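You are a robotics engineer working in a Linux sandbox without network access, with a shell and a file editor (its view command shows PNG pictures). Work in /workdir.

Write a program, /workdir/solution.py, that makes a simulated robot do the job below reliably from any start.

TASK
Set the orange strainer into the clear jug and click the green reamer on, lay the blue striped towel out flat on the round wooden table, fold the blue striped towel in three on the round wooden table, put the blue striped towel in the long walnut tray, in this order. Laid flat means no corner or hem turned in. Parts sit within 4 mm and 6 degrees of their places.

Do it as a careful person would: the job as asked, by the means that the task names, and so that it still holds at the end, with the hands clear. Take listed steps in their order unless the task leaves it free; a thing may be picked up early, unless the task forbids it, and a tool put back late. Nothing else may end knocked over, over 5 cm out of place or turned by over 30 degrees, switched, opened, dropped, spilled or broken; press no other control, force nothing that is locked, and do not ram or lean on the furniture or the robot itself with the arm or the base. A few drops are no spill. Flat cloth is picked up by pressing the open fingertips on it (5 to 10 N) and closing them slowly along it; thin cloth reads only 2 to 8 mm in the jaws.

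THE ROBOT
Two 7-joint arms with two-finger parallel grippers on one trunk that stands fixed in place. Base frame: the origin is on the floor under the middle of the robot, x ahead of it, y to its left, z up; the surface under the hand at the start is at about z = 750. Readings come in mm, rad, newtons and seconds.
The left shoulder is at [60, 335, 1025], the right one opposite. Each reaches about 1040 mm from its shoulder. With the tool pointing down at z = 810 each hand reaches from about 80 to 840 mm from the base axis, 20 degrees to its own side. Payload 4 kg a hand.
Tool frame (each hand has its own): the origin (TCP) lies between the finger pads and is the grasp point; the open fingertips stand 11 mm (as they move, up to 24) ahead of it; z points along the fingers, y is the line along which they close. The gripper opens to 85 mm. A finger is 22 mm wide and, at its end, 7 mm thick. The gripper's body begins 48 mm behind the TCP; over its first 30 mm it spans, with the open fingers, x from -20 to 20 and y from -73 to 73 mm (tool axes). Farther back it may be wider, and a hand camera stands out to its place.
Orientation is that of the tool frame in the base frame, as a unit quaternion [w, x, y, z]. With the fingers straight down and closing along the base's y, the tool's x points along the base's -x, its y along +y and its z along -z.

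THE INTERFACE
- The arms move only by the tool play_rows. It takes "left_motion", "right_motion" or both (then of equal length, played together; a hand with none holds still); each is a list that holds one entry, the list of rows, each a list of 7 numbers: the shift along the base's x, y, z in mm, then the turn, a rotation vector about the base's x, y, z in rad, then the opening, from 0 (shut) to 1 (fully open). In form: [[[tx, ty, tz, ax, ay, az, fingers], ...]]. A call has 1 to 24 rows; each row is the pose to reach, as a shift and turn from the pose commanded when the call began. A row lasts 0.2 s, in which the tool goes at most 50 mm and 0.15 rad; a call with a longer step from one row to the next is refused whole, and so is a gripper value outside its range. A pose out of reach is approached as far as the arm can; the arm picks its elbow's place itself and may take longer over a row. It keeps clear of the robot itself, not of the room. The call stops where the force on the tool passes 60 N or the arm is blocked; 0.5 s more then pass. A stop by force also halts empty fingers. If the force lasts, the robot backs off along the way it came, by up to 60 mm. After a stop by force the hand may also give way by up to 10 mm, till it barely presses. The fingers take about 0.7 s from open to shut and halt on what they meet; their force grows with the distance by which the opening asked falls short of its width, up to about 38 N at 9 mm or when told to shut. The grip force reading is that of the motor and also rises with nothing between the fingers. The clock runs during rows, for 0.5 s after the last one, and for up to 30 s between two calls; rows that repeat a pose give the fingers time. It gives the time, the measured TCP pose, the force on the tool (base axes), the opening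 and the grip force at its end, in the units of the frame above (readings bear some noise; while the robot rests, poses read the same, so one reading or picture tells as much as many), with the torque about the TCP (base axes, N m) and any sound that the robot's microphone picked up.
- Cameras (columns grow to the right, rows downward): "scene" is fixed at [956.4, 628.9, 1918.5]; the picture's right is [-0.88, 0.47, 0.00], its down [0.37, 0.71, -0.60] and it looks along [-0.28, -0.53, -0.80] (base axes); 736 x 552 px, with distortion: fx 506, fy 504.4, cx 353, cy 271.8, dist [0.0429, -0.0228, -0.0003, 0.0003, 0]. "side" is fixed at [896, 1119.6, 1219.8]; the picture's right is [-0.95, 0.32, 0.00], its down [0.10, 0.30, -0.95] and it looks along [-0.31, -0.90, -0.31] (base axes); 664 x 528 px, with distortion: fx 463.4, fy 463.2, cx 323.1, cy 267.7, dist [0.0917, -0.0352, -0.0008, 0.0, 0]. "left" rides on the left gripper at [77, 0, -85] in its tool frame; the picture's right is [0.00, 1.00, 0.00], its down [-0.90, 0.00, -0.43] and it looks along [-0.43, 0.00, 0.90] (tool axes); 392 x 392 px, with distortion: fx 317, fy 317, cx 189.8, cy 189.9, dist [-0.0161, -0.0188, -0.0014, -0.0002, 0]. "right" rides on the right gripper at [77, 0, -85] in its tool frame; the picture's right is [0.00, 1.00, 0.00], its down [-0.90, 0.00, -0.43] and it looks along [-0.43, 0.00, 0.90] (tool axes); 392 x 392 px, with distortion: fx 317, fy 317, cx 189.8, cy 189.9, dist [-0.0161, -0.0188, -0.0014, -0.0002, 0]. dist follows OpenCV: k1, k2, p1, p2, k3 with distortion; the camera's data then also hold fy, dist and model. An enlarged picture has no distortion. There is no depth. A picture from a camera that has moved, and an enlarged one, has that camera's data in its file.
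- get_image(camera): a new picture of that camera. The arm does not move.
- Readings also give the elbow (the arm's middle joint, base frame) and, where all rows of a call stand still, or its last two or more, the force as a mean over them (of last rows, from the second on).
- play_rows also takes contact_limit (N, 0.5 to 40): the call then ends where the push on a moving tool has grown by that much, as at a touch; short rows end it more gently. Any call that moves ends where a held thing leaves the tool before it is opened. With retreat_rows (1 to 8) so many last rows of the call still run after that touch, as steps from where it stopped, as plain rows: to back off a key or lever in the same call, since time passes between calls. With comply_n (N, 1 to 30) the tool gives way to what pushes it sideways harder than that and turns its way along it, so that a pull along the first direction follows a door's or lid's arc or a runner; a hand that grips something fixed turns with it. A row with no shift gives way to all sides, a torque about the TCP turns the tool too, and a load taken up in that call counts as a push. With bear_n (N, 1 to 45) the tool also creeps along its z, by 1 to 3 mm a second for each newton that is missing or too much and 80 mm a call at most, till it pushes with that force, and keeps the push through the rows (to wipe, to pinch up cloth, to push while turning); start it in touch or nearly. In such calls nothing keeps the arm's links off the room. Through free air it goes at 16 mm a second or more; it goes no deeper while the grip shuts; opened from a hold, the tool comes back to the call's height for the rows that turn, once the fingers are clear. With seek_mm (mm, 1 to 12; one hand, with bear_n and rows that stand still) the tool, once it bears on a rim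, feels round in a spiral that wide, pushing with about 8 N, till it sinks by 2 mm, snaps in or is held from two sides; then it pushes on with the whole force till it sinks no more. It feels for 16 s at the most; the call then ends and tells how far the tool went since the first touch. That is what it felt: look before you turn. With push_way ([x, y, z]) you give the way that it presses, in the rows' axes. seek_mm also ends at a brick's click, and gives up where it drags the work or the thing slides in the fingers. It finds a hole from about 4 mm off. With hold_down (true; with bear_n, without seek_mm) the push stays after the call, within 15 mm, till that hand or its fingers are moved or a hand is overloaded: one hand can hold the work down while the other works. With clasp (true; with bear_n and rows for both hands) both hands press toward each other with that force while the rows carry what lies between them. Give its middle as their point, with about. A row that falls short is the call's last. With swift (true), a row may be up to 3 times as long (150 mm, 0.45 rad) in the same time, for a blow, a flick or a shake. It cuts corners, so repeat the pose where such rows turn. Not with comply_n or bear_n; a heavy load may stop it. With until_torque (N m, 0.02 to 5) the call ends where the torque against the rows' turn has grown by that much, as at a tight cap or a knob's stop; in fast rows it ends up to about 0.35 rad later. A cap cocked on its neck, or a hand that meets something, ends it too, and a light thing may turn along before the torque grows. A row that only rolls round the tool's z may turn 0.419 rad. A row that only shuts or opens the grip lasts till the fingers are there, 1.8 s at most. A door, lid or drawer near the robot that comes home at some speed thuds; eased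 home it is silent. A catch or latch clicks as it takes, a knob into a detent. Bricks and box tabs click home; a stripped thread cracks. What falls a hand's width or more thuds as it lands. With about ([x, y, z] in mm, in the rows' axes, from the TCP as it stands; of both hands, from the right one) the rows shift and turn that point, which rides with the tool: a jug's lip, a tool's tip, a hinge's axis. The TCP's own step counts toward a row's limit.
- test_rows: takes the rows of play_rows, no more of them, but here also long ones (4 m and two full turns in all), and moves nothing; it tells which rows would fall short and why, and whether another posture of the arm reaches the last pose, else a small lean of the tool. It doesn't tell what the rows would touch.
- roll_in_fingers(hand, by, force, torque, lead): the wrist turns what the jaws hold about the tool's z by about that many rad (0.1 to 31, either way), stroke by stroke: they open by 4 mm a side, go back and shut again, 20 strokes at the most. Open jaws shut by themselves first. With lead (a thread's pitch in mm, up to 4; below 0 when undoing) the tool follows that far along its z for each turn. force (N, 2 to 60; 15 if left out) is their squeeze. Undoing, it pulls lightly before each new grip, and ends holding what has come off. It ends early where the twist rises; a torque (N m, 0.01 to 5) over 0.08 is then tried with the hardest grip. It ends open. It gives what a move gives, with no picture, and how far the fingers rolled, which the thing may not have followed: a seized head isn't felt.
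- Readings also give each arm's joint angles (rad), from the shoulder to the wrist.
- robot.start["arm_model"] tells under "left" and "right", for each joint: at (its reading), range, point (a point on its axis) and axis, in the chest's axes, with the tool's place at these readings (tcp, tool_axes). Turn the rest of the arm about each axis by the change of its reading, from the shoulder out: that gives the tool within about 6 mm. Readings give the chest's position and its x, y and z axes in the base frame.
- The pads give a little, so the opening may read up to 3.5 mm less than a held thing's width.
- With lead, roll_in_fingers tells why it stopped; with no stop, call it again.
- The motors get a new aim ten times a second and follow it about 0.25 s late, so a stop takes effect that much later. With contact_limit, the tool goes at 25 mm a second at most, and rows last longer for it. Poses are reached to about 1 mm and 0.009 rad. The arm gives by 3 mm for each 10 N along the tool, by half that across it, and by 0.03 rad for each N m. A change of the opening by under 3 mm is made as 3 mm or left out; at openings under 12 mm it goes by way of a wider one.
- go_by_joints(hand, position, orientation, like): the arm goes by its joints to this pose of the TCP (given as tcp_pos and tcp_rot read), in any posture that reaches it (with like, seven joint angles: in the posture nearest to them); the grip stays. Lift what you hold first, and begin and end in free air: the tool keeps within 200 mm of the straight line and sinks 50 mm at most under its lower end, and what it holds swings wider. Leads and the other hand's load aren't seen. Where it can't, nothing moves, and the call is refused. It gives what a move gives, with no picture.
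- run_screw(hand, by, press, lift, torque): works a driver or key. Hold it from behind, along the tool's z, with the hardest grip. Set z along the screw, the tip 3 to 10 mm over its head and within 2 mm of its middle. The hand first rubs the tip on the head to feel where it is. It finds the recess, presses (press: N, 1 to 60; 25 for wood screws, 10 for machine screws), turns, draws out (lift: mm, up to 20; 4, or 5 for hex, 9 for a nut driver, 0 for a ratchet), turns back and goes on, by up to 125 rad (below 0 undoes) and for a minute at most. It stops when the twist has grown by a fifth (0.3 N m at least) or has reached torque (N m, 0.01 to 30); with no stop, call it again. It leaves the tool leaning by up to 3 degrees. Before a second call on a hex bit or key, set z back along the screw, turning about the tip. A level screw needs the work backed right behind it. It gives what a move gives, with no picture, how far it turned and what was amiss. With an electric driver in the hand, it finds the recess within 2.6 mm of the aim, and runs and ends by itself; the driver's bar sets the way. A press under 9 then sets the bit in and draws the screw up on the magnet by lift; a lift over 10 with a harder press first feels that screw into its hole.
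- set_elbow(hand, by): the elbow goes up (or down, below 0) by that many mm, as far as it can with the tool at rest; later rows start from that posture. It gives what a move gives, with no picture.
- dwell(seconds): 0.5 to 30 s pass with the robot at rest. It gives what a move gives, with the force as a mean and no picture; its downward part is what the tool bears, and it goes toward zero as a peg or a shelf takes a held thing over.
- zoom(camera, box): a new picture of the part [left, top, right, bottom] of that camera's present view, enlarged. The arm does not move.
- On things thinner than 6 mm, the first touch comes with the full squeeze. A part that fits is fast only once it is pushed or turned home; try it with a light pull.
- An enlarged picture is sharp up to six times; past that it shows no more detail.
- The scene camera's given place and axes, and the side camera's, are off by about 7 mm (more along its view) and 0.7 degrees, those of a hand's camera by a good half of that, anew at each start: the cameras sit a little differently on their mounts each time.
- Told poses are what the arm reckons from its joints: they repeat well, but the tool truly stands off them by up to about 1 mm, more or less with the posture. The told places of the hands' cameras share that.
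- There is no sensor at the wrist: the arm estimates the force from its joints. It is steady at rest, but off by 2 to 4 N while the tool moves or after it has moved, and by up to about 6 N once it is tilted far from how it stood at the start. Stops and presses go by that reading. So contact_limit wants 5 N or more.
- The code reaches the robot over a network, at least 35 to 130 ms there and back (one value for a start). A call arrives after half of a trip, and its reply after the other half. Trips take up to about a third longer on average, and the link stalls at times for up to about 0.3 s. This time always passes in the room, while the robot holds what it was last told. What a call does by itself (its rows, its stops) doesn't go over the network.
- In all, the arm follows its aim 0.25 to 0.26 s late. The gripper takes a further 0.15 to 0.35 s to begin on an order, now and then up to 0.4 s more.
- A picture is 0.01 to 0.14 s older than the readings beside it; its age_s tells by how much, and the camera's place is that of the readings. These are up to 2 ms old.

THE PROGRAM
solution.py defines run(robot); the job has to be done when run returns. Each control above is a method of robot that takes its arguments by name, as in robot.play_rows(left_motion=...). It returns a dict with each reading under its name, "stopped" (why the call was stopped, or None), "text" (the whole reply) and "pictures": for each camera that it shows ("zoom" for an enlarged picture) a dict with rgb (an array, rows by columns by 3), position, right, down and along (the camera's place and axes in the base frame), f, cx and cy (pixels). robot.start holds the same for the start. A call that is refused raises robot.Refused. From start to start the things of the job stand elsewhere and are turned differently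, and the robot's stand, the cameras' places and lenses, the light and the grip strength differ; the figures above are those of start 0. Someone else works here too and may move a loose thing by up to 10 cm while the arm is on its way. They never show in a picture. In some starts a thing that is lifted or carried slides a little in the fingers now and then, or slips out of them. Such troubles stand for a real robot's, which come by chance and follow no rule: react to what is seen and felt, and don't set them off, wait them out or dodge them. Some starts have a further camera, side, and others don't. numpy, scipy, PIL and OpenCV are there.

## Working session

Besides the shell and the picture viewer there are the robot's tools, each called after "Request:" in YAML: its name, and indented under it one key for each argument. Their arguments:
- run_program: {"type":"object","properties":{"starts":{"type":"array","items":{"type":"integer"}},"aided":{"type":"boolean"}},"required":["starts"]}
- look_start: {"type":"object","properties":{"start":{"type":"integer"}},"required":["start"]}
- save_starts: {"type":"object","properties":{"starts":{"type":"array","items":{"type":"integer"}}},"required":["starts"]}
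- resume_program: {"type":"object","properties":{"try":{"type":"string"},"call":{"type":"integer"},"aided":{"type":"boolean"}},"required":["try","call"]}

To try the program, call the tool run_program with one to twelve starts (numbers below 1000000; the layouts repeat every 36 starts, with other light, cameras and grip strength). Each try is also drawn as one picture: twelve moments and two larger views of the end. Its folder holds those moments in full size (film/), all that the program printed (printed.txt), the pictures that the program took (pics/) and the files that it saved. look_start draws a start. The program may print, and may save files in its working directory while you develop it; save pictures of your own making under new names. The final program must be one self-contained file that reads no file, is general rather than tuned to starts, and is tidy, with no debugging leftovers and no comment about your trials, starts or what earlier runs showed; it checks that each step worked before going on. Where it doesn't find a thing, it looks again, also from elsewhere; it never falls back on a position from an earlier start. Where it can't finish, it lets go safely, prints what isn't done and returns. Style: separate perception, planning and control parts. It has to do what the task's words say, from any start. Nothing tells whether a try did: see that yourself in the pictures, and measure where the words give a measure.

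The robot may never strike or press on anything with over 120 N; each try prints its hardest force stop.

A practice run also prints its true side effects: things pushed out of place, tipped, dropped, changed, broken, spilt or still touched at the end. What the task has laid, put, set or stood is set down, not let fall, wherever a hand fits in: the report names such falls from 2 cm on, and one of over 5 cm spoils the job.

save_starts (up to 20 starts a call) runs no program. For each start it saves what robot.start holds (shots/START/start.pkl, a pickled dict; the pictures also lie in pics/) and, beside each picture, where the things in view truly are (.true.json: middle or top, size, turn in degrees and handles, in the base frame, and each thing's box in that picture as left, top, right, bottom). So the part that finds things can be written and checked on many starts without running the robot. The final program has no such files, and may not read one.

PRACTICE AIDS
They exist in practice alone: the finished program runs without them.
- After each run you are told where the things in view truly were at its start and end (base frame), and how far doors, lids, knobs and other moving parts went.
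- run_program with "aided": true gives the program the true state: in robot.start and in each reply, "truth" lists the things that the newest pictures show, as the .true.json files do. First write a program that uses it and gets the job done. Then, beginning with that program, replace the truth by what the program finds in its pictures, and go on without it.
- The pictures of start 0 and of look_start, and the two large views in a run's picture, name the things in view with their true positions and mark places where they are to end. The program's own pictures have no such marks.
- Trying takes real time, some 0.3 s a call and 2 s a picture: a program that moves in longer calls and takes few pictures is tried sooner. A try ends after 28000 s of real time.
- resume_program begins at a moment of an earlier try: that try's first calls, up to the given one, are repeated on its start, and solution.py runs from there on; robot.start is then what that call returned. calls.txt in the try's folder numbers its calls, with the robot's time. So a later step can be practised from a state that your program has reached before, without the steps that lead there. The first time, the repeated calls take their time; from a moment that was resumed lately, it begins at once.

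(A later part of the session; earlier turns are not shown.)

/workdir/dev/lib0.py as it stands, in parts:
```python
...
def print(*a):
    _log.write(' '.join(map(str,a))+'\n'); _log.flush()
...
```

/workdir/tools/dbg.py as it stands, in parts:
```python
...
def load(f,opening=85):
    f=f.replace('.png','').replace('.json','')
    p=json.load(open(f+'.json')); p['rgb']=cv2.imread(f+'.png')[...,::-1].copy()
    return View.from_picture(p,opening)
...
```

```bash
cd /workdir && cat src/52_press.py src/21_things.py
```

```text
PARTS = (JUG, STRAINER, REAMER)
BASE_OF = {STRAINER: JUG, REAMER: STRAINER}
GRIP_HEIGHT = {STRAINER: 5.0, REAMER: 8.5}  # of the lowest fingertip over a part's foot
GRASP_OPENING = {STRAINER: FULL_OPENING, REAMER: 54.0}
CLICK_FORCE = 34.0


class PressWork:
    """Assembles the citrus press with the right hand."""

    def __init__(self, place):
        self.place, self.arms, self.planner = place, place.arms, place.planner
        self.feet = {}
        self.held, self.held_tilt = None, 0.0

    # ---------------------------------------------------------------- looking

    def tray_middle(self):
        middle = self.planner.obstacles["press tray"].centre
        return at_height(middle, self.planner.surface(middle))

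    def calibrate(self):
        """Works out how the hand's camera is mounted, from the parts as seen from several sides and distances."""
        target = self.tray_middle()
        bearing = self.planner.bearing("right", target)
        for nearest in (290, 330, 370):
            views = [self.place.look("right", target + 30 * UP, nearest + farther, bearing + turn, slant)
                     for farther, turn, slant in ((170, 0, 0), (0, -55, 0), (0, 55, 0), (0, 0, 12), (-30, 0, 0))]
            sightings = []
            for part in PARTS:
                found = [self.find_standing(part, view, target, 150) for view in views]
                seen = {number: foot + SEEN_AT[part] * UP for number, (foot, score) in enumerate(found)
                        if score > part.least_score}
                if len(seen) >= 3 and np.ptp(list(seen.values()), axis=0).max() < 20:
                    sightings.append(seen)
            if len(sightings) >= 2:
                error, misfit = fit_mount(views, sightings)
                if misfit < 2.5:
                    self.arms.mount_error["right"] = error
                    for view in views:
                        self.note_parts(view.remounted(error), target, 150)
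                    return
        raise StepFailed("the parts of the press were not seen well enough")

    def seat_of(self, part):
        base = BASE_OF[part]
        return self.feet[base] + (base.height - SINK[part]) * UP

    def is_on(self, part):
        return part in self.feet and self.feet[part][2] > TABLE_Z + 30

    def note(self, part, foot):
        self.feet[part] = foot
        self.planner.obstacles[part.name] = Block.cylinder(foot, part.radius, foot[2] + part.height)

    def find_standing(self, part, view, around, reach, rise=0.0):
        """A part whose foot is at a height over the tray or the table, and its score."""
        foot, score = part.find(view, at_height(around, self.planner.surface(around) + rise), reach)
        if foot[2] != self.planner.surface(foot) + rise:
            foot, score = part.find(view, at_height(foot, self.planner.surface(foot) + rise), 10)
        return foot, score

    def note_parts(self, view, around, reach):
        """Notes where the view shows the parts, on their own or assembled; returns those that it shows."""
        found = {part: self.find_standing(part, view, around, reach) for part in PARTS if part is not self.held}
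        if STRAINER in found:
            rise = JUG.height - SINK[STRAINER]
            foot, score = self.find_standing(STRAINER, view, around, reach, rise)
            if score > max(found[STRAINER][1], STRAINER.least_score):
                found[STRAINER], found[JUG] = (foot, score), (foot - rise * UP, 1.0)
                if REAMER in found:
                    seat = foot + (STRAINER.height - SINK[REAMER]) * UP
                    foot, score = REAMER.find(view, seat, 10)
                    if norm(foot - seat) < 20:
                        found[REAMER] = (foot, score)
        seen = [part for part, (_, score) in found.items() if score > part.least_score]
        for part in seen:
            self.note(part, found[part][0])
        return seen

    def locate(self, part):
        """The foot of a part, as seen from close above it; follows a part that has been moved."""
        sights, misses = ((170, 0, 0), (260, 35, 10), (340, -35, 16), (460, 0, 0), (460, 0, 24)), 0
        for _ in range(8):
            known = self.feet.get(part, self.tray_middle())
            distance, turn, slant = sights[misses]
            view = self.place.look("right", known + part.height * UP, distance,
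                                   self.planner.bearing("right", known) + turn, slant)
            if part not in self.note_parts(view, known, 0.7 * distance):
                misses += 1
            elif misses > 1 or norm(self.feet[part] - known) > 12:
                misses = 0
            else:
                return self.feet[part]
            if misses == len(sights):
                break
        raise StepFailed(f"the {part.name} was not found upright")

    # ---------------------------------------------------------------- handling

    @contextmanager
    def touching(self, *parts):
        """Lets the planner bring the hand to parts that it otherwise keeps clear of."""
        blocks = {part.name: self.planner.obstacles.pop(part.name)
                  for part in parts if part.name in self.planner.obstacles}
        try:
            yield
        finally:
            self.planner.obstacles.update(blocks)

    def holding_poses(self, part, foot, opening):
        """All poses in which the hand could hold an upright part with its foot at a place."""
        poses = self.planner.level_poses("right", foot, opening, 40)
        tilt = np.radians(norm(poses[:, LEAN]))
        poses[:, HEIGHT] += GRIP_HEIGHT[part] + 11 * np.sin(tilt) + 8 * np.cos(tilt)
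        poses[:, PLACE] += (8 + FINGERTIP - fingertip_reach(2 * part.radius)) * tool_axes(poses)[..., 2]
        return poses

    def lift(self, rise):
        self.arms.shift(["right"], (0, 0, rise), SLOW)
        self.arms.adopt_reading("right")

    def take(self, part):
        """Grips a part in a way that also serves at its seat, and lifts it over the height of that seat."""
        foot, seat = self.feet[part], self.seat_of(part)
        with self.touching(part):
            poses = self.holding_poses(part, foot, GRASP_OPENING[part])
            at_seat = penalty(self.planner.reach_margin("right", self.holding_poses(part, seat + 30 * UP, 0)), 25)
            turn = (poses[:, YAW] - self.planner.bearing("right", foot)) / 90
            grasp = self.place.choose("right", (poses, at_seat + turn ** 2))
            above = altered(grasp, (0, 0, max(seat[2] - foot[2], 0) + SINK[part] + 20))
            self.place.travel({"right": above}, height=0.0)
        self.arms.move({"right": altered(grasp, (0, 0, part.height + 10))}, SLOW)
        again, score = part.find(self.arms.view("right"), foot, 10)
        if score < 0.7 * part.least_score or norm(again - foot) > 6:
            raise StepFailed(f"the {part.name} is no longer where it was seen")
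        if self.arms.lower_to_touch("right", grasp, 7) > grasp[HEIGHT] + 3:
            raise StepFailed(f"the fingers met something beside the {part.name}")
        self.arms.set_opening(["right"], 0.0)
        if abs(self.arms.width("right") - 2 * part.radius) > 5:
            raise StepFailed(f"the hand missed the {part.name}")
        self.held, self.held_tilt = part, grasp[LEAN] @ direction(grasp[YAW])
        del self.planner.obstacles[part.name]
        self.arms.move({"right": altered(above, opening=0.0)}, 20)

    def pose_holding_at(self, foot):
        """The best pose that has the held part upright with its foot at a place, and room to open the fingers."""
        poses = self.holding_poses(self.held, foot, self.release_opening())
        poses = poses[np.abs(np.sum(poses[:, LEAN] * direction(poses[:, YAW]), axis=1) - self.held_tilt) < 0.5]
        turn = (poses[:, YAW] - self.arms.pose["right"][YAW]) / 60
        return altered(self.place.choose("right", (poses, turn ** 2)), opening=0.0)

    def release_opening(self):
        return 2 * self.held.radius + 11

    def release(self, foot):
        self.arms.set_opening(["right"], self.release_opening())
        self.note(self.held, foot)
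        self.held = None
        self.lift(55)

    def set_on_base(self):
        """Lowers the held part into its base, and feels round for the opening if it comes to bear on the rim."""
        part = self.held
        self.locate(BASE_OF[part])
        if part is REAMER and not self.is_on(STRAINER):
            raise StepFailed("the strainer is no longer in the jug")
        with self.touching(JUG, BASE_OF[part]):
            seated = self.pose_holding_at(self.seat_of(part))
            above = altered(seated, (0, 0, SINK[part] + 14))
            self.place.carry({"right": [altered(above, (0, 0, 12)), above]}, 20, keep_end=True)
        excess = self.arms.lower_to_touch("right", altered(seated, (0, 0, -10)), 6) - seated[HEIGHT]
        if SINK[part] / 2 < excess < SINK[part] + 8:
            excess = self.arms.bear("right", 10, seek_mm=5) - seated[HEIGHT]
        if not -4 < excess <= SINK[part] / 2:
            self.lift(SINK[part] + 25)
            raise StepFailed(f"the {part.name} does not go into its place")

    def put_back(self):
        """Stands a held part on a free spot of the tray, and takes the hand clear."""
        if self.held and self.arms.holds("right"):
            spots = self.tray_middle() + np.mgrid[-50:51:10, -50:51:10, 0:1].reshape(3, -1).T
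            room = np.min([norm(spots[:, :2] - self.feet[part][:2]) for part in self.feet if part is not self.held],
                          axis=0)
            for spot in spots[np.argsort(np.abs(room - 95))]:
                with suppress(StepFailed):
                    pose = self.pose_holding_at(spot)
                    break
            else:
                raise StepFailed(f"there is no room to put the {self.held.name} down")
            self.place.travel({"right": altered(pose, (0, 0, 25))}, height=125.0, step=CARRY)
            self.arms.lower_to_touch("right", altered(pose, (0, 0, -10)), 6)
            self.release(spot)
        elif self.held:
            below = self.arms.pose["right"][:2]
            self.feet[self.held], self.held = at_height(below, self.planner.surface(below)), None
        self.arms.set_opening(["right"], min(self.arms.width("right") + 11, FULL_OPENING))
        self.lift(max(TABLE_Z + 130 - self.arms.pose["right"][HEIGHT], 1.0))

    # ---------------------------------------------------------------- the steps

    def mount(self, part):
        if BASE_OF[part] not in self.feet:
            self.locate(BASE_OF[part])
            self.locate(part)
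        self.take(part)
        self.set_on_base()
        if part is REAMER:  # the fingers have no room to open inside the strainer
            pose, rim = self.arms.pose["right"], self.feet[STRAINER][2] + STRAINER.height
            sunk = rim + 1 - lowest_fingertip(altered(pose, opening=2 * REAMER.radius))
            self.arms.shift(["right"], (0, 0, max(sunk, 0)), SLOW)
        self.release(self.seat_of(part))

    def press_reamer_down(self):
        """Presses on the reamer's tip with the shut fingers, which leave it free to find its own middle."""
        if norm(self.feet[REAMER] - self.seat_of(REAMER)) > 4:
            return self.mount(REAMER)
        with self.touching(REAMER):
            poses = self.planner.level_poses("right", self.feet[REAMER] + REAMER.height * UP, 0.0, 30)
            on_top = self.place.choose("right", (poses, ((poses[:, YAW] - self.arms.pose["right"][YAW]) / 60) ** 2))
            self.place.travel({"right": altered(on_top, (0, 0, 25))}, height=0.0)
        if abs(self.arms.lower_to_touch("right", altered(on_top, (0, 0, -10)), 6) - on_top[HEIGHT]) < 10:
            self.arms.bear("right", CLICK_FORCE)
        self.lift(40)

    def next_step(self):
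        """Looks at the press and does what is next; tells whether it was already complete."""
        self.locate(STRAINER)
        if not self.is_on(STRAINER):
            self.mount(STRAINER)
            return False
        self.locate(REAMER)
        if not self.is_on(REAMER):
            self.mount(REAMER)
        elif not self.arms.heard_click:
            self.press_reamer_down()
        else:
            return True
        return False

    def assemble(self):
        self.calibrate()
        for _ in range(12):
            try:
                if self.next_step():
                    return
            except StepFailed as failure:
                report(failure)
                self.put_back()
        raise StepFailed("no click was heard" if self.is_on(REAMER) else "its parts would not go together")


# ---------------------------------------------------------------- the rigid things

def log_colours(image):
    return np.moveaxis(np.log(image.clip(0) + 20), -1, 0)


def redness(image):
    red, _, blue = np.moveaxis(image.clip(0), -1, 0)
    return (red - blue) / (red + blue + 20)


def green_share(image, cell):
    """For each cell, from 0 to 1, whether it is lime green or the yellowish highlight beside such green."""
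    red, green, blue = np.moveaxis(blur(image.clip(0), 0.5 / cell), -1, 0)
    lime = np.clip((green - blue) / (green + 20) / 0.1 - 1.4, 0, 1) * (green > 0.93 * red)
    return lime * (distance_to((lime == 1) & (green > 1.08 * red)) * cell < 15)


def edge_field(channels, shown, sigma, faint):
    """Edges as complex numbers: their angle is twice the normal's, their size is a half at the slope `faint`."""
    field = np.mean([gradient(blur(channel, sigma)) ** 2 for channel in channels], axis=0)
    slope = np.sqrt(np.abs(field)) + 1e-9
    return field / (slope * (slope + faint)) * (distance_to(~shown) > 2 * sigma)


def match_outline(field, cell, points, normals):
    """For each cell, how well an outline round it lies on edges (1 at best)."""
    reach = int(np.abs(points).max() / cell) + 2
    cells, template = reach - points / cell, np.zeros((2 * reach + 1,) * 2, complex)
    weights = np.exp(-2j * np.radians(normals)) / len(points)
    for corner in ((0, 0), (0, 1), (1, 0), (1, 1)):
        nearby = np.floor(cells).astype(int) + corner
        np.add.at(template, tuple(nearby.T), weights * np.prod(1 - np.abs(cells - nearby), axis=1))
    return fftconvolve(field, template, mode="same").real


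def peak(grid, scores):
    """Place and value of the highest score."""
    index = np.unravel_index(np.argmax(scores), scores.shape)
    around = np.array(index) + np.mgrid[-1:1.01:0.1, -1:1.01:0.1].reshape(2, -1).T
    return grid.place(around[np.argmax(map_coordinates(scores, around.T, mode="nearest"))]), scores[index]


def circle(radius):
    normals = np.arange(0, 360, min(2.0, 60 / radius))
    return radius * direction(normals), normals


def rectangle_sides(size, angle):
    points, normals = [], []
    for quarter in range(4):
        normal, depth, width = angle + 90 * quarter, size[quarter % 2] / 2, size[1 - quarter % 2] / 2
        along = np.arange(15 - width, width - 15, 1.5)[:, None]
        points.append(depth * direction(normal) + along * direction(normal + 90))
        normals.append(np.full(len(along), normal))
    return np.vstack(points), np.concatenate(normals)


def merged_edges(grid, views):
    """The mean edge field of several views."""
    drawn = [grid.draw(view) for view in views]
    total = sum(edge_field(log_colours(image), shown, 1.0, 0.015 * grid.cell) for image, shown in drawn)
    return total / np.maximum(sum(shown for _, shown in drawn), 1)


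def find_table(views, around):
    """The middle of the round table, of whose edge the views must show a good part."""
    grid = Grid(around, 1000.0, 4.0, TABLE_Z)
    place, score = peak(grid, match_outline(merged_edges(grid, views), grid.cell, *circle(TABLE_RADIUS)))
    if score < 0.15:
        raise StepFailed("the table is not in view")
    return place


def find_tray(views, around, reach, size, height, wall):
    """A tray of known size within `reach` of a place."""
    grid = Grid(around, reach + size[0] / 2, 3.0, TABLE_Z + height)
    field, rim = merged_edges(grid, views), np.array(size) - wall
    period = 90 if size[0] == size[1] else 180

    def best_of(angles):
        found = [(*peak(grid, match_outline(field, grid.cell, *rectangle_sides(rim, a))), a) for a in angles]
        return max(found, key=lambda one: one[1])

    rough = best_of(np.arange(0, period, 4.0))[2]
    place, score, angle = best_of(rough + np.arange(-3, 3.1, 0.75))
    if score < 0.25:
        raise StepFailed("a tray is not in view")
    return Block(place, size, wrap(angle, period), grid.z, wall=wall)


@dataclass(frozen=True)
class Part:
    """An upright round part of the press: its radius at heights over its foot, the last at its top."""
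    name: str
    profile: tuple
    match: object
    least_score: float

    @property
    def radius(self):
        return max(radius for radius, _ in self.profile)

    @property
    def height(self):
        return self.profile[-1][1]

    def surface_points(self, foot):
        return foot + np.array([[(*radius * direction(angle), height) for angle in range(0, 360, 6)]
                                for radius, height in self.profile]).reshape(-1, 3)

    def find(self, view, around, reach):
        """Where the part stands, if its foot is at the height of `around`, and how well it matches there."""
        for cell, half in ((1.0, reach), (0.5, 6.0)):
            grid = Grid(around, half + 40, cell, around[2])
            place, score = peak(grid, self.match(view, grid))
            around = at_height(place, around[2])
        return around, score if view.shows(self.surface_points(around)) else 0.0


def match_jug(view, grid):
    """Scores for the clear jug's foot in each cell, from the two edges of its rim and that of its bottom."""
    scores = 0
    for height, radii in ((60.0, (30.0, 27.5)), (3.0, (27.5,))):
        image, shown = replace(grid, z=grid.z + height).draw(view)
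        coloured = (blur(redness(image), 1 / grid.cell) > 0.5) | (green_share(image, grid.cell) > 0.5)
        clear = shown & (distance_to(coloured) * grid.cell > 2)
        field = edge_field([log_colours(image).mean(axis=0)], clear, 0.7 / grid.cell, 0.012 * grid.cell)
        scores = scores + sum(match_outline(field, grid.cell, *circle(radius)) for radius in radii) / 3
    return scores


def match_strainer(view, grid):
    """Scores for the strainer's foot, from the rings where orange ends or begins: rim, grey sieve and hub."""
    scores = 0
    for radius, height, outward_rise, weight in STRAINER_RINGS:
        image, shown = replace(grid, z=grid.z + height).draw(view)
        slope = gradient(blur(redness(image), 0.7 / grid.cell)) * shown
        points, normals = circle(radius)
        field = slope / (np.abs(slope) + 0.05 * grid.cell)
        scores = scores + weight * outward_rise * match_outline(field, grid.cell, points, normals / 2)
    return scores


def match_reamer(view, grid):
    """Scores for the reamer's foot: green all over its silhouette, and none round it."""
    level, eye = replace(grid, z=grid.z + REAMER_WAIST), view.position
    image, shown = level.draw(view)
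    rays = REAMER.surface_points(grid.centre) - eye
    points = (eye + rays * (level.z - eye[2]) / rays[:, 2:] - grid.centre)[:, :2] / grid.cell
    reach = int(np.abs(points).max() + 8 / grid.cell)
    body = np.zeros((2 * reach + 1,) * 2, np.uint8)
    cv2.fillConvexPoly(body, cv2.convexHull(np.round(16 * (reach - points[:, ::-1])).astype(np.int32)), 1, shift=4)
    inner, away = blur(body, 1.0 / grid.cell), distance_to(body > 0) * grid.cell
    ring = (away > 1.5) & (away < 6)
    return fftconvolve(green_share(image, grid.cell) * shown, inner / inner.sum() - ring / ring.sum(), mode="same")


JUG = Part("jug", ((30.0, 0.0), (30.0, 60.0)), match_jug, 0.33)
STRAINER = Part("strainer", ((27.0, 0.0), (31.5, 11.0), (31.5, 26.0)), match_strainer, 0.35)
REAMER = Part("reamer", ((15.5, 0.0), (16.8, 12.0), (16.0, 24.0), (12.5, 34.0), (7.0, 41.0), (2.0, 44.0)),
              match_reamer, 0.7)
STRAINER_RINGS = ((31.5, 26.0, -1, 0.4), (22.5, 12.0, 1, 0.4), (9.0, 12.0, -1, 0.2))
REAMER_WAIST = 15.0
SEEN_AT = {JUG: 45.0, STRAINER: 19.0, REAMER: REAMER_WAIST}  # mean height over its foot of what shows a part
SINK = {STRAINER: 10.0, REAMER: 14.0}  # how far a part's foot goes below the top of what it sits on


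def fit_mount(views, sightings):
    """The camera's error of mounting (see View.remounted) that makes all sightings of each thing agree.

    `sightings` holds for each thing the points at which views show it, by the number of the view.
    Each view may also be off by a small shift of its own, as the arm is. Returns the error and the worst misfit.
    """
    def misfits(unknown):
        error, shifts = unknown[:6], unknown[6:].reshape(-1, 2)
        rows = [error / vec(3, 3, 7, 0.35, 0.35, 0.35) * 0.25, shifts.ravel() / 0.7 * 0.25]
        for seen in sightings:
            places = []
            for number, point in seen.items():
                view, moved = views[number], views[number].remounted(error)
                ray = view.axes @ (point - view.position) @ moved.axes
                places.append((moved.position + ray * (point[2] - moved.position[2]) / ray[2])[:2] + shifts[number])
            rows.append((places - np.mean(places, axis=0)).ravel())
        return np.concatenate(rows)

    fit = least_squares(misfits, np.zeros(6 + 2 * len(views)))
    return fit.x[:6], np.abs(fit.fun[len(fit.x):]).max()
```

```bash
cd /workdir && cat tools/build.sh dev/hooks.py dev/claim.py dev/p1.py dev/r1.py dev/r3.py dev/r4.py dev/r6.py dev/r7.py tools/res.py tools/brief.sh tools/mont.py tools/dbg.py
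```

```text
#!/bin/bash
cd /workdir
if [ -z "$1" ]; then cat src/*.py | sed -e :a -e '/^\n*$/{$d;N;ba' -e '}' > solution.py; else cat src/*.py dev/hooks.py dev/claim.py dev/$1.py > solution.py; fi
python3 -m py_compile solution.py && wc -l solution.py; date +%T

# ---------------- dev hooks
import traceback,time as _time,builtins,json as _json
np.set_printoptions(precision=1,suppress=True,linewidth=220)
_log=open('log.txt','w')
def log(*a):
    _log.write(' '.join(map(str,a))+'\n'); _log.flush()
_st=dict(n=0,truth={},clock=0,pics=0,shape=0,depth=0)
class Spy:
    def __init__(s,robot):
        s._r=robot; s.start=robot.start; s.start.setdefault('arm_model',{'left': {'point': [[60.0, 330.0, -128.4], [60.1, 335.4, 0.0], [117.9, 340.2, 202.4], [172.1, 333.2, 405.6], [342.5, 217.8, 371.9], [430.7, 161.8, 354.3], [430.6, 161.7, 186.8]], 'axis': [[0.0, 0.0, -1.0], [0.0273, 0.9996, 0.0], [0.2735, -0.0075, 0.9619], [0.51, 0.849, -0.1384], [0.8332, -0.5275, -0.166], [0.535, 0.8449, 0.0002], [-0.0002, 0.0004, -1.0]]}, 'right': {'point': [[60.0, -330.0, -128.4], [59.5, -335.4, 0.0], [124.8, -347.9, 199.7], [187.0, -349.1, 400.8], [349.1, -218.5, 387.8], [433.3, -154.6, 380.5], [432.9, -154.4, 213.0]], 'axis': [[0.0, 0.0, 1.0], [0.0936, 0.9956, 0.0], [-0.3133, 0.0295, -0.9492], [-0.5777, 0.7874, 0.2151], [-0.7953, -0.6023, 0.0688], [-0.6037, 0.7972, 0.0008], [0.0014, 0.0, 1.0]]}}); s.Refused=robot.Refused; s._t(robot.start)
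    def _t(s,r):
        for t in r.get('truth',[]): _st['truth'][t['name']]=t
        _st['clock']=r.get('clock',_st['clock'])
    def __getattr__(s,name):
        f=getattr(s._r,name)
        def g(**kw):
            r=f(**kw); _st['n']+=1; s._t(r)
            if name=='play_rows':
                hs=[h for h in HANDS if h+'_motion' in kw]
                extra=[l for l in r['text'].split('\n') if l and not l.startswith(('clock','left_','right_','chest','left joints','right joints'))]
                log('    %3d %6.1f n%d'%(_st['n'],r['clock'],len(kw[hs[0]+'_motion'][0])),*['| %s %s F%s w%.1f g%.0f s%.0f'%(h[0],np.array(r[h+'_tcp_pos']),np.array(r[h+'_contact_force']),r[h+'_gripper_width'],r[h+'_gripper_force'],swivel(r,h)) for h in hs],*[(e.split(';')[0] if 'as was asked' in e else e).replace('the force on the tool changed by as much as was asked','CONTACT')[:260] for e in extra])
                if extra and 'CONTACT' not in str(extra) and 'as was asked' not in str(extra): log('      J',*[np.degrees(r[h+'_joint angles']).round() for h in HANDS],*[np.array(r[h+'_elbow']) for h in HANDS])
            elif name=='set_elbow': log('    %3d %6.1f elbow %s %.0f -> s%.0f'%(_st['n'],r['clock'],kw['hand'],kw['by'],swivel(r,kw['hand'])),r['stopped'] or '')
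            return r
        return g
def swivel(r,h):
    S=vec(60,335*SIDE[h],1025); z=Rotation.from_quat(np.roll(r[h+'_tcp_rot'],-1)).as_matrix()[:,2]
    u=unit(np.array(r[h+'_tcp_pos'])-WRIST*z-S); up=unit(UP-u*u[2]); e=np.array(r[h+'_elbow'])-S
    return np.degrees(np.arctan2(e@np.cross(up,u),e@up))
def towel_truth():
    t=_st['truth'].get('blue striped towel')
    return 'T%s top%d open%.2f'%(np.array(t['own_corners']).astype(int).tolist(),t['top_z'],t['lies_open']) if t else ''
def trace(cls,*names):
    for name in names:
        def mk(f,name):
            def g(self,*a,**k):
                log('>> %s call %d t%.0f'%(name,_st['n'],_st['clock']))
                try: r=f(self,*a,**k)
                except Exception as e:
                    log('!! %s: %r'%(name,e)); raise
                if isinstance(r,(bool,np.bool_)): log('== %s -> %s'%(name,r))
                return r
            return g
        if hasattr(cls,name): setattr(cls,name,mk(getattr(cls,name),name))
_init=TowelShape.__init__
def _shape_init(S,views,centre,z):
    _init(S,views,centre,z); _st['shape']+=1
    im,seen=S.grid.draw(views[0]); im2,seen2=S.grid.draw(views[-1]); im[~seen]=im2[~seen]; seen=seen|seen2
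    im=(np.clip(im,0,255)*(0.5+0.5*seen[...,None])).astype(np.uint8)
    px=lambda p:tuple(int(round(v)) for v in np.clip(S.grid.index(p),0,900)[::-1])
    for p,c in zip(S.outline,S.cut): cv2.circle(im,px(p),1,(255,0,255) if c else (255,255,0),-1)
    for c in S.corners: cv2.circle(im,px(c.place),8,(0,255,0) if c.hemmed else (255,0,0),2)
    for h in S.hems(): cv2.line(im,px(h.left),px(h.right),(0,255,255),2)
    r=S.rectangle(); im=np.ascontiguousarray(im[110:-110,170:-170][::-1,::-1])
    txt='A%.3f %.0fx%.0f h%s'%(S.area/135000,*r.size,[int(h.length) for h in S.hems()])
    cv2.putText(im,'#%d c%d '%(_st['shape'],_st['n'])+txt,(5,50),0,0.8,(255,255,0),2)
    cv2.imwrite('shape%02d.jpg'%_st['shape'],im[...,::-1])
    log('## shape',_st['shape'],txt,'cut',int(S.cut.sum()),[(c.place.astype(int).tolist(),int(c.spread),int(c.hemmed)) for c in S.corners][:6],towel_truth())
TowelShape.__init__=_shape_init
trace(TowelWork,'draw_out','take_trailing_corner','lay_doubled','lay_outward','lay_inward','spread','smooth','fold_over','put_down_what_is_held','pinch','fold','stow','let_go')
def truth_place(robot):
    T=_st['truth']; w=Workplace(robot); C=np.array(T['round wooden table']['top'])[:2]; w.table_centre=C
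    w.planner.obstacles={'walnut tray':Block(C+[-112,-275],(370.,220.),0,775,wall=5),'press tray':Block(C+[-177,280],(180.,180.),0,762,wall=4),
        'jug':Block.cylinder(C+[-217,240],32,830),'reamer':Block.cylinder(C+[-217,240],15,860)}
    return w
trace(PressWork,'calibrate','take','set_on_base','press_reamer_down','put_back','release','locate','right_up')
_np=PressWork.note_parts
def _note_parts(self,view,*a):
    seen=_np(self,view,*a); T=_st['truth']; N={JUG:'press jug',STRAINER:'press strainer',REAMER:'reamer'}
    log('   parts',*['%s %s%s'%(p.name[0],self.feet[p],(' e%s'%(self.feet[p]+UP*p.height/2-T[N[p]]['centre']) if N[p] in T else '')) for p in seen],'|',_st.pop('scores',''))
    return seen
PressWork.note_parts=_note_parts
_pf=Part.find
def _find(self,*a):
    r=_pf(self,*a); _st['scores']=_st.get('scores','')+' %s%.2f'%(self.name[0],r[1]); return r
Part.find=_find
_fm=fit_mount
def fit_mount(v,s):
    r=_fm(v,s); log('   mount',r[0],'%.2f'%r[1],[len(x) for x in s],_st.pop('scores','')); return r
def report(f): log('FAILED',f); print('Trying anew:',f)
import os
def claim():
    base='/workdir/dev/claims'
    os.makedirs(base,exist_ok=True)
    for i in range(100):
        try: os.mkdir(base+'/%d'%i); log('claimed',i); return i
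        except FileExistsError: pass
def run(robot):
    robot=Spy(robot); w=Workplace(robot); w.survey()
    log('table',w.table_centre,[(k,b.centre-w.table_centre,b.angle) for k,b in w.planner.obstacles.items()])
    try: PressWork(w).assemble(); log('PRESS DONE')
    except StepFailed as e: print('not done',e)
    robot.get_image(camera='scene')
def run(robot):
    robot=Spy(robot); w=truth_place(robot)
    tw=TowelWork(w); log('lane',tw.lane.origin-w.table_centre,tw.lane.angle); tgt=None
    for i in range(8):
        try:
            s=tw.observe(tgt); tgt=None
            if is_flat(s): log('FLAT'); break
            if i<7 and _st['clock']<260: tgt=tw.flatten_once(s)
            else: break
        except StepFailed as e:
            log('failed',e); tw.put_down_what_is_held()
import os
def claim():
    base='/workdir/dev/claims'
    os.makedirs(base,exist_ok=True)
    for i in range(100):
        try: os.mkdir(base+'/%d'%i); log('claimed',i); return i
        except FileExistsError: pass
def crease(tw,r,along,path,height=12):
    ax=direction(r.angle)
    spots={h:r.centre+along*ax+SIDE[h]*(r.size[1]/2-PINCH_INSET)*left_of(ax) for h in HANDS}
    tw.pinch(tw.planner.best_pair({h:tw.planner.presses(h,p,PINCH_OPENING,near_axis(r.angle+90,20)) for h,p in spots.items()}))
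    start=r.centre+along*ax
    tw.carry_between([at_height(start+s*ax,tw.lane.z+h) for s,h in path],norm(tw.held_line()),r.angle+90,step=20)
    tw.let_go(HANDS,ax*25*np.sign(path[-1][0]-path[-2][0]),height)
def see(tw,tgt):
    return TowelShape([tw.place.look('right',tgt,480,0,0),tw.place.look('right',tgt,400,0,24)],tgt,756)
def run(robot):
    robot=Spy(robot); w=truth_place(robot); v=claim()
    tw=TowelWork(w)
    r=tw.observe().rectangle(); L=r.size[0]
    if v%2==0:
        crease(tw,r,L/2-140,[(-70,100),(-150,140),(-120,115),(-60,65),(-15,25)])
        r=see(tw,tw.lane.at(160)).rectangle()
        crease(tw,r,-r.size[0]/2+145,[(60,100),(150,140),(125,118),(65,70),(18,25)])
    else:
        crease(tw,r,L/2-150,[(-60,80),(-150,110),(-230,70),(-277,28)])
    see(tw,tw.lane.at(160))
import os
def claim():
    base='/workdir/dev/claims'
    os.makedirs(base,exist_ok=True)
    for i in range(100):
        try: os.mkdir(base+'/%d'%i); log('claimed',i); return i
        except FileExistsError: pass
def see(tw,tgt,z=756):
    return TowelShape([tw.place.look('right',tgt,520,0,0),tw.place.look('right',tgt-vec(50,0,0),460,0,16)],tgt,z)
def run(robot):
    global PINCH_OPENING,GATHERED_OPENING
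    robot=Spy(robot); w=truth_place(robot); v=claim()
    tw=TowelWork(w); A=tw.arms
    r=see(tw,tw.lane.at(80)).rectangle()
    op,inset=[(46,20),(70,32),(60,45),(85,40)][v]
    GATHERED_OPENING=22
    out=-left_of(direction(r.angle))
    spot=r.centre+out*(r.size[1]/2-inset)
    g=w.choose('right',tw.planner.presses('right',spot,op,lambda yaw:(wrap(yaw-r.angle)/8)**2))
    tw.pinch({'right':g})
    A.view('right')
    p=A.pose['right']; tray=tw.planner.obstacles['tray']; T=lambda s,h:at_height(tray.centre+s*direction(tray.angle),755+h)
    top=altered(p,place=at_height(r.centre+out*60,750+330))
    w.carry({'right':[top]}); robot.get_image(camera='scene')
    q=altered(p,yaw=p[YAW]-90)
    hang=300-inset-op/2
    w.carry({'right':[altered(q,place=T(140,hang+70))]}); robot.get_image(camera='scene')
    w.carry({'right':[altered(q,place=T(s,h)) for s,h in [(140,hang+5),(120,hang-30),(20,hang-130),(-70,60),(150-hang-10,25)]]},20)
    tw.lane=replace(tw.lane,z=755)
    tw.let_go(['right'],(-5,0),10)
    see(tw,T(0,0),760)
def sweep(tw,hand,corner,out,h):
    A=tw.arms; w=tw.place
    a=w.choose(hand,tw.planner.presses(hand,corner+25*out,20,near_axis(angle_of(out)+90,40)))
    b=altered(a,-out*85)
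    w.travel({hand:altered(b,(0,0,35))})
    A.move({hand:[altered(b,(0,0,h)),altered(a,(0,0,h)),altered(a,(0,0,40))]},8)
def slide(tw,spots,shift):
    A=tw.arms
    P=tw.planner.best_pair({h:tw.planner.presses(h,p,20,near_axis(0,200)) for h,p in spots.items()})
    tw.place.travel({h:altered(p,(0,0,40)) for h,p in P.items()})
    A.press_down(P,5); A.shift(HANDS,shift,8); A.shift(HANDS,(0,0,40),20)
def run(robot):
    robot=Spy(robot); w=truth_place(robot); v=claim()
    tw=TowelWork(w); A=tw.arms
    s=tw.observe(); r=s.rectangle(); ax=direction(r.angle); lf=left_of(ax)
    C=lambda i,j:r.centre+i*ax*r.size[0]/2+j*lf*r.size[1]/2
    sweep(tw,'right',C(1,-1),unit(ax-lf),[4,2][v])
    s=tw.observe(); r=s.rectangle(); ax=direction(r.angle); lf=left_of(ax)
    if v==0: slide(tw,{h:C(-1,SIDE[h])+ax*22-SIDE[h]*lf*25 for h in HANDS},-ax*40)
    else: slide(tw,{h:C(1,SIDE[h])-ax*30-SIDE[h]*lf*30 for h in HANDS},ax*50)
    s=tw.observe()
def dab(tw,hand,spot,shift):
    A=tw.arms; w=tw.place
    a=w.choose(hand,tw.planner.presses(hand,spot,8,near_axis(0,200)))
    w.travel({hand:altered(a,(0,0,40))})
    A.press_down({hand:a},5); A.shift([hand],shift,8,rest=3); A.shift([hand],(0,0,40),20)
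def run(robot):
    robot=Spy(robot); w=truth_place(robot); v=claim()
    tw=TowelWork(w); A=tw.arms
    s=tw.observe()
    C=lambda i,j:r.centre+i*ax*r.size[0]/2+j*lf*r.size[1]/2
    for a,b in ((12,8),(35,10)):
        r=s.rectangle(); ax=direction(r.angle); lf=left_of(ax)
        c=at_height(C(1,-1),755)
        w.look('right',c,150,0,30); w.look('right',c,150,-50,40)
        dab(tw,'right',C(1,-1)-a*ax+b*lf,(0,0))
        s=tw.observe()
    w.look('right',c,150,0,30)
# compact view of a batch: printed + key log lines
import sys,glob,re
for d in sorted(glob.glob('/workdir/runs/%s_*'%sys.argv[1]),key=lambda d:int(d.split('start')[1])):
    L=open(d+'/log.txt').read().split('\n')
    ev=[]
    for l in L:
        if l.startswith('>> '):
            n=l.split()[1]
            if n not in ('locate','release','pinch','let_go','calibrate'): ev.append(n+'@'+l.split()[3])
        elif l.startswith('FAILED'): ev.append('<'+l[7:70]+'>')
        elif 'first touch' in l: ev.append('bear'+re.search(r'touch: (\[.*?\])',l).group(1))
        elif l.startswith('## shape'): ev.append('#'+' '.join(l.split()[2:5])+' '+l.split()[-1])
        elif l and l[0].isupper(): ev.append(l[:100])
        if 'heard' in l: ev.append('*'+l.split('heard:')[1][:14].strip())
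    print(d.split('/')[-1],' '.join(ev))
#!/bin/bash
for d in "$@"; do echo "=== $d"; grep -v '^    ' $d/log.txt | grep -v '>> pinch\|>> let_go\|^lane\|^!!\|^== \|>> spread\|>> take_tr' | sed -e 's/ cut \([0-9]*\) \[.*\] T\[.*\] top/ cut\1 top/' -e 's/## shape /#/' -e 's/ call / c/' | cut -c1-200 | tr '\n' ' ' | sed 's/>>/\n>>/g'; echo; done
import sys,cv2,numpy as np,os
# mont.py out cols size files...
out,cols,size=sys.argv[1],int(sys.argv[2]),int(sys.argv[3]); fs=sys.argv[4:]
ims=[]
for f in fs:
    im=cv2.imread(f); h,w=im.shape[:2]; s=size/max(h,w)
    im=cv2.resize(im,(int(w*s),int(h*s)),interpolation=cv2.INTER_CUBIC if s>1 else cv2.INTER_AREA)
    cv2.putText(im,os.path.basename(f)[:-4] if len(set(map(os.path.dirname,fs)))==1 else f.split('/')[1]+' '+os.path.basename(f)[:-4],(3,14),0,0.45,(0,255,255),1)
    ims.append(im)
H=max(i.shape[0] for i in ims); W=max(i.shape[1] for i in ims)
ims=[np.pad(i,((0,H-i.shape[0]),(0,W-i.shape[1]),(0,0))) for i in ims]
while len(ims)%cols: ims.append(np.zeros_like(ims[0]))
cv2.imwrite(out,np.vstack([np.hstack(ims[i:i+cols]) for i in range(0,len(ims),cols)]))
import sys,glob,json,os,pickle,numpy as np,cv2
np.set_printoptions(precision=1,suppress=True,linewidth=200)
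src=''.join(open(f).read() for f in sorted(glob.glob('/workdir/src/*.py')))
exec(compile(src,'src','exec'),globals())
def load(f,opening=85):
    f=f.replace('.png','').replace('.json','')
    p=json.load(open(f+'.json')); p['rgb']=cv2.imread(f+'.png')[...,::-1].copy()
    return View.from_picture(p,opening)
def things(s):
    return {x['name']:x for x in json.load(open(f'/workdir/shots/{s%36}/pics/000_scene.true.json'))['things']}
def upright(im): return np.ascontiguousarray(im[::-1,::-1])
def tile(ims,cols,out='/workdir/view/m.png',size=None):
    if size: ims=[cv2.resize(i,None,fx=size/max(i.shape[:2]),fy=size/max(i.shape[:2]),interpolation=cv2.INTER_AREA) for i in ims]
    H=max(i.shape[0] for i in ims); W=max(i.shape[1] for i in ims)
    ims=[np.pad(i,((0,H-i.shape[0]),(0,W-i.shape[1]),(0,0))) for i in ims]
    while len(ims)%cols: ims.append(np.zeros_like(ims[0]))
    cv2.imwrite(out,np.vstack([np.hstack(ims[i:i+cols]) for i in range(0,len(ims),cols)])[...,::-1])
def label(im,t,y=20,s=0.7): cv2.putText(im,t,(5,y),0,s,(255,255,0),2); return im
def draw_shape(S,view,name=''):
    im,seen=S.grid.draw(view); im=(im*(0.5+0.5*seen[...,None])).astype(np.uint8)
    px=lambda p:tuple(int(round(v)) for v in S.grid.index(p)[::-1])
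    for p,c in zip(S.outline,S.cut): im[px(p)[::-1]]=(255,0,255) if c else (255,255,0)
    for c in S.corners:
        cv2.circle(im,px(c.place),7,(0,255,0) if c.hemmed else (255,0,0),2); cv2.line(im,px(c.place),px(c.place+25*c.inward),(255,0,0),1)
    for h in S.hems(): cv2.line(im,px(h.left),px(h.right),(0,255,255),2)
    r=S.rectangle()
    im=upright(im[70:-70,170:-170])
    label(im,name); label(im,'A%.2f %.0fx%.0f h%s'%(S.area/135000,*r.size,[int(h.length) for h in S.hems()]),45)
    return im
```

View /workdir/start0/pics/000_scene.png

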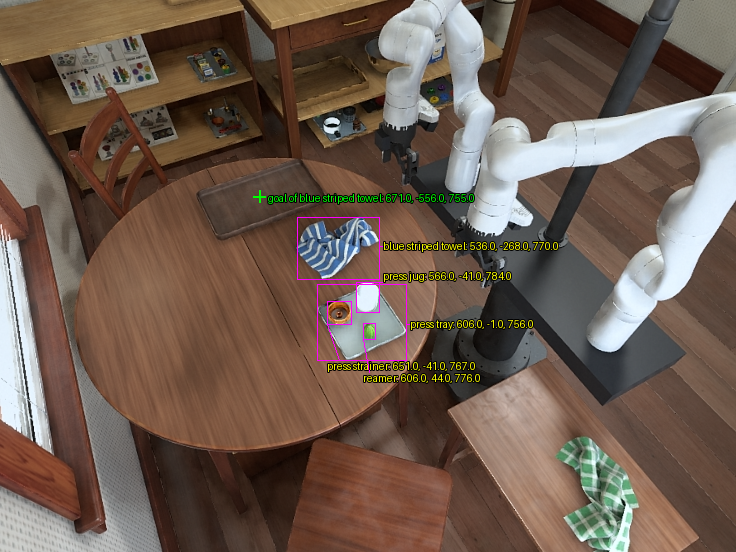

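```bash
cd /workdir && ls runs | awk -F_ '{print $1}' | uniq -c | tr '\n' ' '; echo; cat shots/0/pics/000_scene.true.json | python3 -c "
import json,sys
d=json.load(sys.stdin)
for t in d['things']: print(t)
print({k:v for k,v in d.items() if k!='things'})"; bash tools/brief.sh runs/023_* | cut -c1-220 | head -120
```

```text
      1 003       1 004       1 005       1 006       1 007       1 008       1 009       1 010       1 011       1 012       1 013       1 014       1 015       1 016       1 017       1 018       6 019       1 020       1 021       8 022       8 023       1 024       1 025       1 026       1 027       1 028       1 029       1 030       1 031       1 032       1 033       1 034       1 035       8 036       1 037       1 038      12 039      12 040 
{'name': 'press jug', 'centre': [566.0, -41.0, 784.0], 'size': [60.0, 58.0, 60.0], 'yaw': -90.0, 'tilt': 0, 'foot_top_z': [754.0, 814.0], 'box': [356, 282, 379, 312]}
{'name': 'press strainer', 'centre': [651.0, -41.0, 767.0], 'size': [63.0, 63.0, 26.0], 'yaw': -90.0, 'tilt': 0, 'foot_top_z': [754.0, 780.0], 'box': [327, 301, 351, 324]}
{'name': 'reamer', 'centre': [606.0, 44.0, 776.0], 'size': [34.0, 34.0, 44.0], 'yaw': -90.0, 'tilt': 0, 'foot_top_z': [754.0, 798.0], 'box': [363, 323, 375, 339]}
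{'name': 'blue striped towel', 'centre': [536.0, -268.0, 770.0], 'corners': [[658.0, -308.0, 760.0], [638.0, -177.0, 751.0], [426.0, -225.0, 756.0], [435.0, -333.0, 753.0]], 'top_z': 817.0, 'own_corners': [[426.0, -225.0, 756.0], [435.0, -333.0, 753.0], [564.0, -295.0, 780.0], [633.0, -205.0, 751.0]], 'lies_open': 0.24, 'box': [297, 217, 379, 279]}
{'name': 'round wooden table', 'top': [783.0, -281.0, 750.0], 'size': [960.0, 960.0], 'yaw': -90.0}
{'name': 'long walnut tray inside', 'top': [671.0, -556.0, 755.0], 'size': [210.0, 360.0], 'yaw': -90.0}
{'name': 'press tray', 'centre': [606.0, -1.0, 756.0], 'size': [180.0, 180.0, 12.0], 'yaw': -90.0, 'tilt': 0, 'foot_top_z': [750.0, 762.0], 'box': [317, 284, 406, 360]}
{'time_s': 0.0}
=== runs/023_start0
#1 A0.230 242x195 h[137] cut0 top817 open0.24 
>> draw_out c5 t16 #2 A0.272 322x152 h[] cut159 top796 open0.37 
>> lay_doubled c23 t72 #3 A0.544 516x236 h[288] cut0 top775 open0.56 
>> lay_inward c38 t116 #4 A0.967 451x298 h[297, 295] cut0 top765 open0.98 
>> lay_outward c58 t173 failed stopped in row 16 (left hand): the arm was blocked; the commanded pose is now the measured one 
>> put_down_what_is_held c61 t186 
=== runs/023_start1
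#1 A0.227 236x195 h[136] cut0 top817 open0.24 
>> draw_out c7 t20 #2 A0.277 343x164 h[] cut231 top795 open0.39 
>> lay_doubled c24 t72 #3 A0.545 512x246 h[271] cut0 top780 open0.55 
>> lay_inward c43 t121 #4 A0.906 431x299 h[297, 287] cut0 top774 open0.92 
>> lay_outward c59 t170 #5 A0.867 434x298 h[277] cut5 top771 open0.88 #6 A0.862 431x298 h[278] cut0 top771 open0.88 
>> lay_outward c79 t220 #7 A0.892 433x301 h[277, 312] cut31 top782 open0.91 #8 A0.892 433x300 h[193, 297] cut0 top782 open0.91 
>> lay_inward c103 t277 #9 A0.964 446x300 h[296, 289] cut0 top765 open0.98 
=== runs/023_start12
#1 A0.225 236x196 h[135] cut0 top817 open0.24 
>> draw_out c7 t20 #2 A0.281 320x160 h[] cut154 top806 open0.38 
>> lay_doubled c25 t71 #3 A0.553 512x250 h[289] cut0 top773 open0.58 
>> lay_inward c40 t112 #4 A0.896 419x297 h[283, 276] cut0 top775 open0.91 
>> lay_outward c56 t157 #5 A0.972 448x300 h[296, 297] cut0 top769 open0.99 FLAT 
=== runs/023_start13
#1 A0.209 238x198 h[139] cut0 top817 open0.24 
>> draw_out c5 t16 #2 A0.350 301x206 h[] cut188 top793 open0.45 
>> lay_doubled c22 t72 #3 A0.540 503x257 h[301] cut0 top782 open0.55 
>> lay_inward c38 t119 #4 A0.743 434x281 h[278] cut0 top773 open0.74 
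>> lay_inward c53 t158 #5 A0.725 420x274 h[279] cut0 top775 open0.72 
>> lay_inward c70 t208 #6 A0.739 433x276 h[187, 263] cut0 top772 open0.73 
>> lay_inward c84 t253 #7 A0.917 421x312 h[298, 268] cut51 top779 open0.90 #8 A0.908 421x311 h[299, 289] cut0 top779 open0.90 
=== runs/023_start2
#1 A0.208 236x197 h[136] cut0 top817 open0.24 
>> draw_out c5 t17 #2 A0.329 314x191 h[] cut171 top788 open0.42 
>> lay_doubled c23 t67 #3 A0.547 509x250 h[294] cut0 top777 open0.57 
>> lay_inward c38 t106 #4 A0.967 452x300 h[267, 295] cut0 top776 open0.98 
>> lay_outward c54 t156 #5 A0.977 450x300 h[251] cut28 top777 open0.98 #6 A0.977 450x301 h[254, 300] cut0 top777 open0.98 
>> lay_inward c74 t210 #7 A0.928 431x304 h[296, 258] cut0 top779 open0.93 
>> lay_outward c90 t257 #8 A0.946 444x303 h[289] cut42 top771 open0.96 #9 A0.946 444x303 h[290, 296] cut0 top771 open0.96 
=== runs/023_start24
#1 A0.226 237x194 h[136] cut0 top817 open0.24 
>> draw_out c5 t17 #2 A0.229 307x147 h[161] cut78 top803 open0.36 
>> lay_doubled c22 t67 #3 A0.528 506x237 h[264] cut0 top779 open0.55 
>> lay_inward c37 t111 #4 A0.987 452x309 h[307, 279] cut0 top765 open0.98 
>> lay_outward c53 t157 #5 A0.983 450x303 h[296, 292] cut0 top769 open0.98 FLAT 
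=== runs/023_start3
#1 A0.224 234x195 h[137] cut0 top817 open0.24 
>> draw_out c6 t18 #2 A0.292 329x167 h[] cut129 top788 open0.40 
>> lay_doubled c24 t71 #3 A0.543 525x245 h[299] cut9 top775 open0.58 #4 A0.548 525x244 h[297] cut0 top775 open0.58 
>> lay_inward c43 t115 #5 A0.883 414x296 h[293, 288] cut0 top786 open0.91 
>> lay_outward c59 t162 failed what was held has slipped 
>> put_down_what_is_held c62 t176 #6 A0.746 427x293 h[268, 301] cut0 top789 open0.76 
>> lay_inward c79 t217 #7 A0.937 442x295 h[292, 245] cut0 top768 open0.97 
>> lay_outward c96 t265 #8 A0.952 440x301 h[287, 297] cut0 top765 open0.97 
=== runs/023_start7
#1 A0.210 238x195 h[138] cut0 top817 open0.24 
>> draw_out c6 t19 #2 A0.250 271x156 h[] cut154 top790 open0.38 failed a pinch missed the cloth 
>> put_down_what_is_held c27 t77 #3 A0.381 456x149 h[] cut0 top793 open0.40 
>> draw_out c37 t97 #4 A0.215 311x156 h[] cut180 top793 open0.31 
>> lay_doubled c60 t164 #5 A0.515 433x232 h[247, 173] cut0 top793 open0.52 failed an arm fell short of its path 
>> put_down_what_is_held c73 t200 #6 A0.486 424x232 h[] cut145 top793 open0.52 #7 A0.510 427x234 h[249, 175] cut0 top793 open0.52 failed an arm fell short of its path 
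>> put_down_what_is_held c88 t233 
```

```bash
cd /workdir && python3 tools/mont.py view/m.png 6 330 runs/023_start{0,1,12,13,2,24}/shape03.jpg runs/023_start{0,1,12,13,2,24}/shape04.jpg runs/023_start{1,12,13,2,24,3}/shape05.jpg
```

```text
(no output)
```

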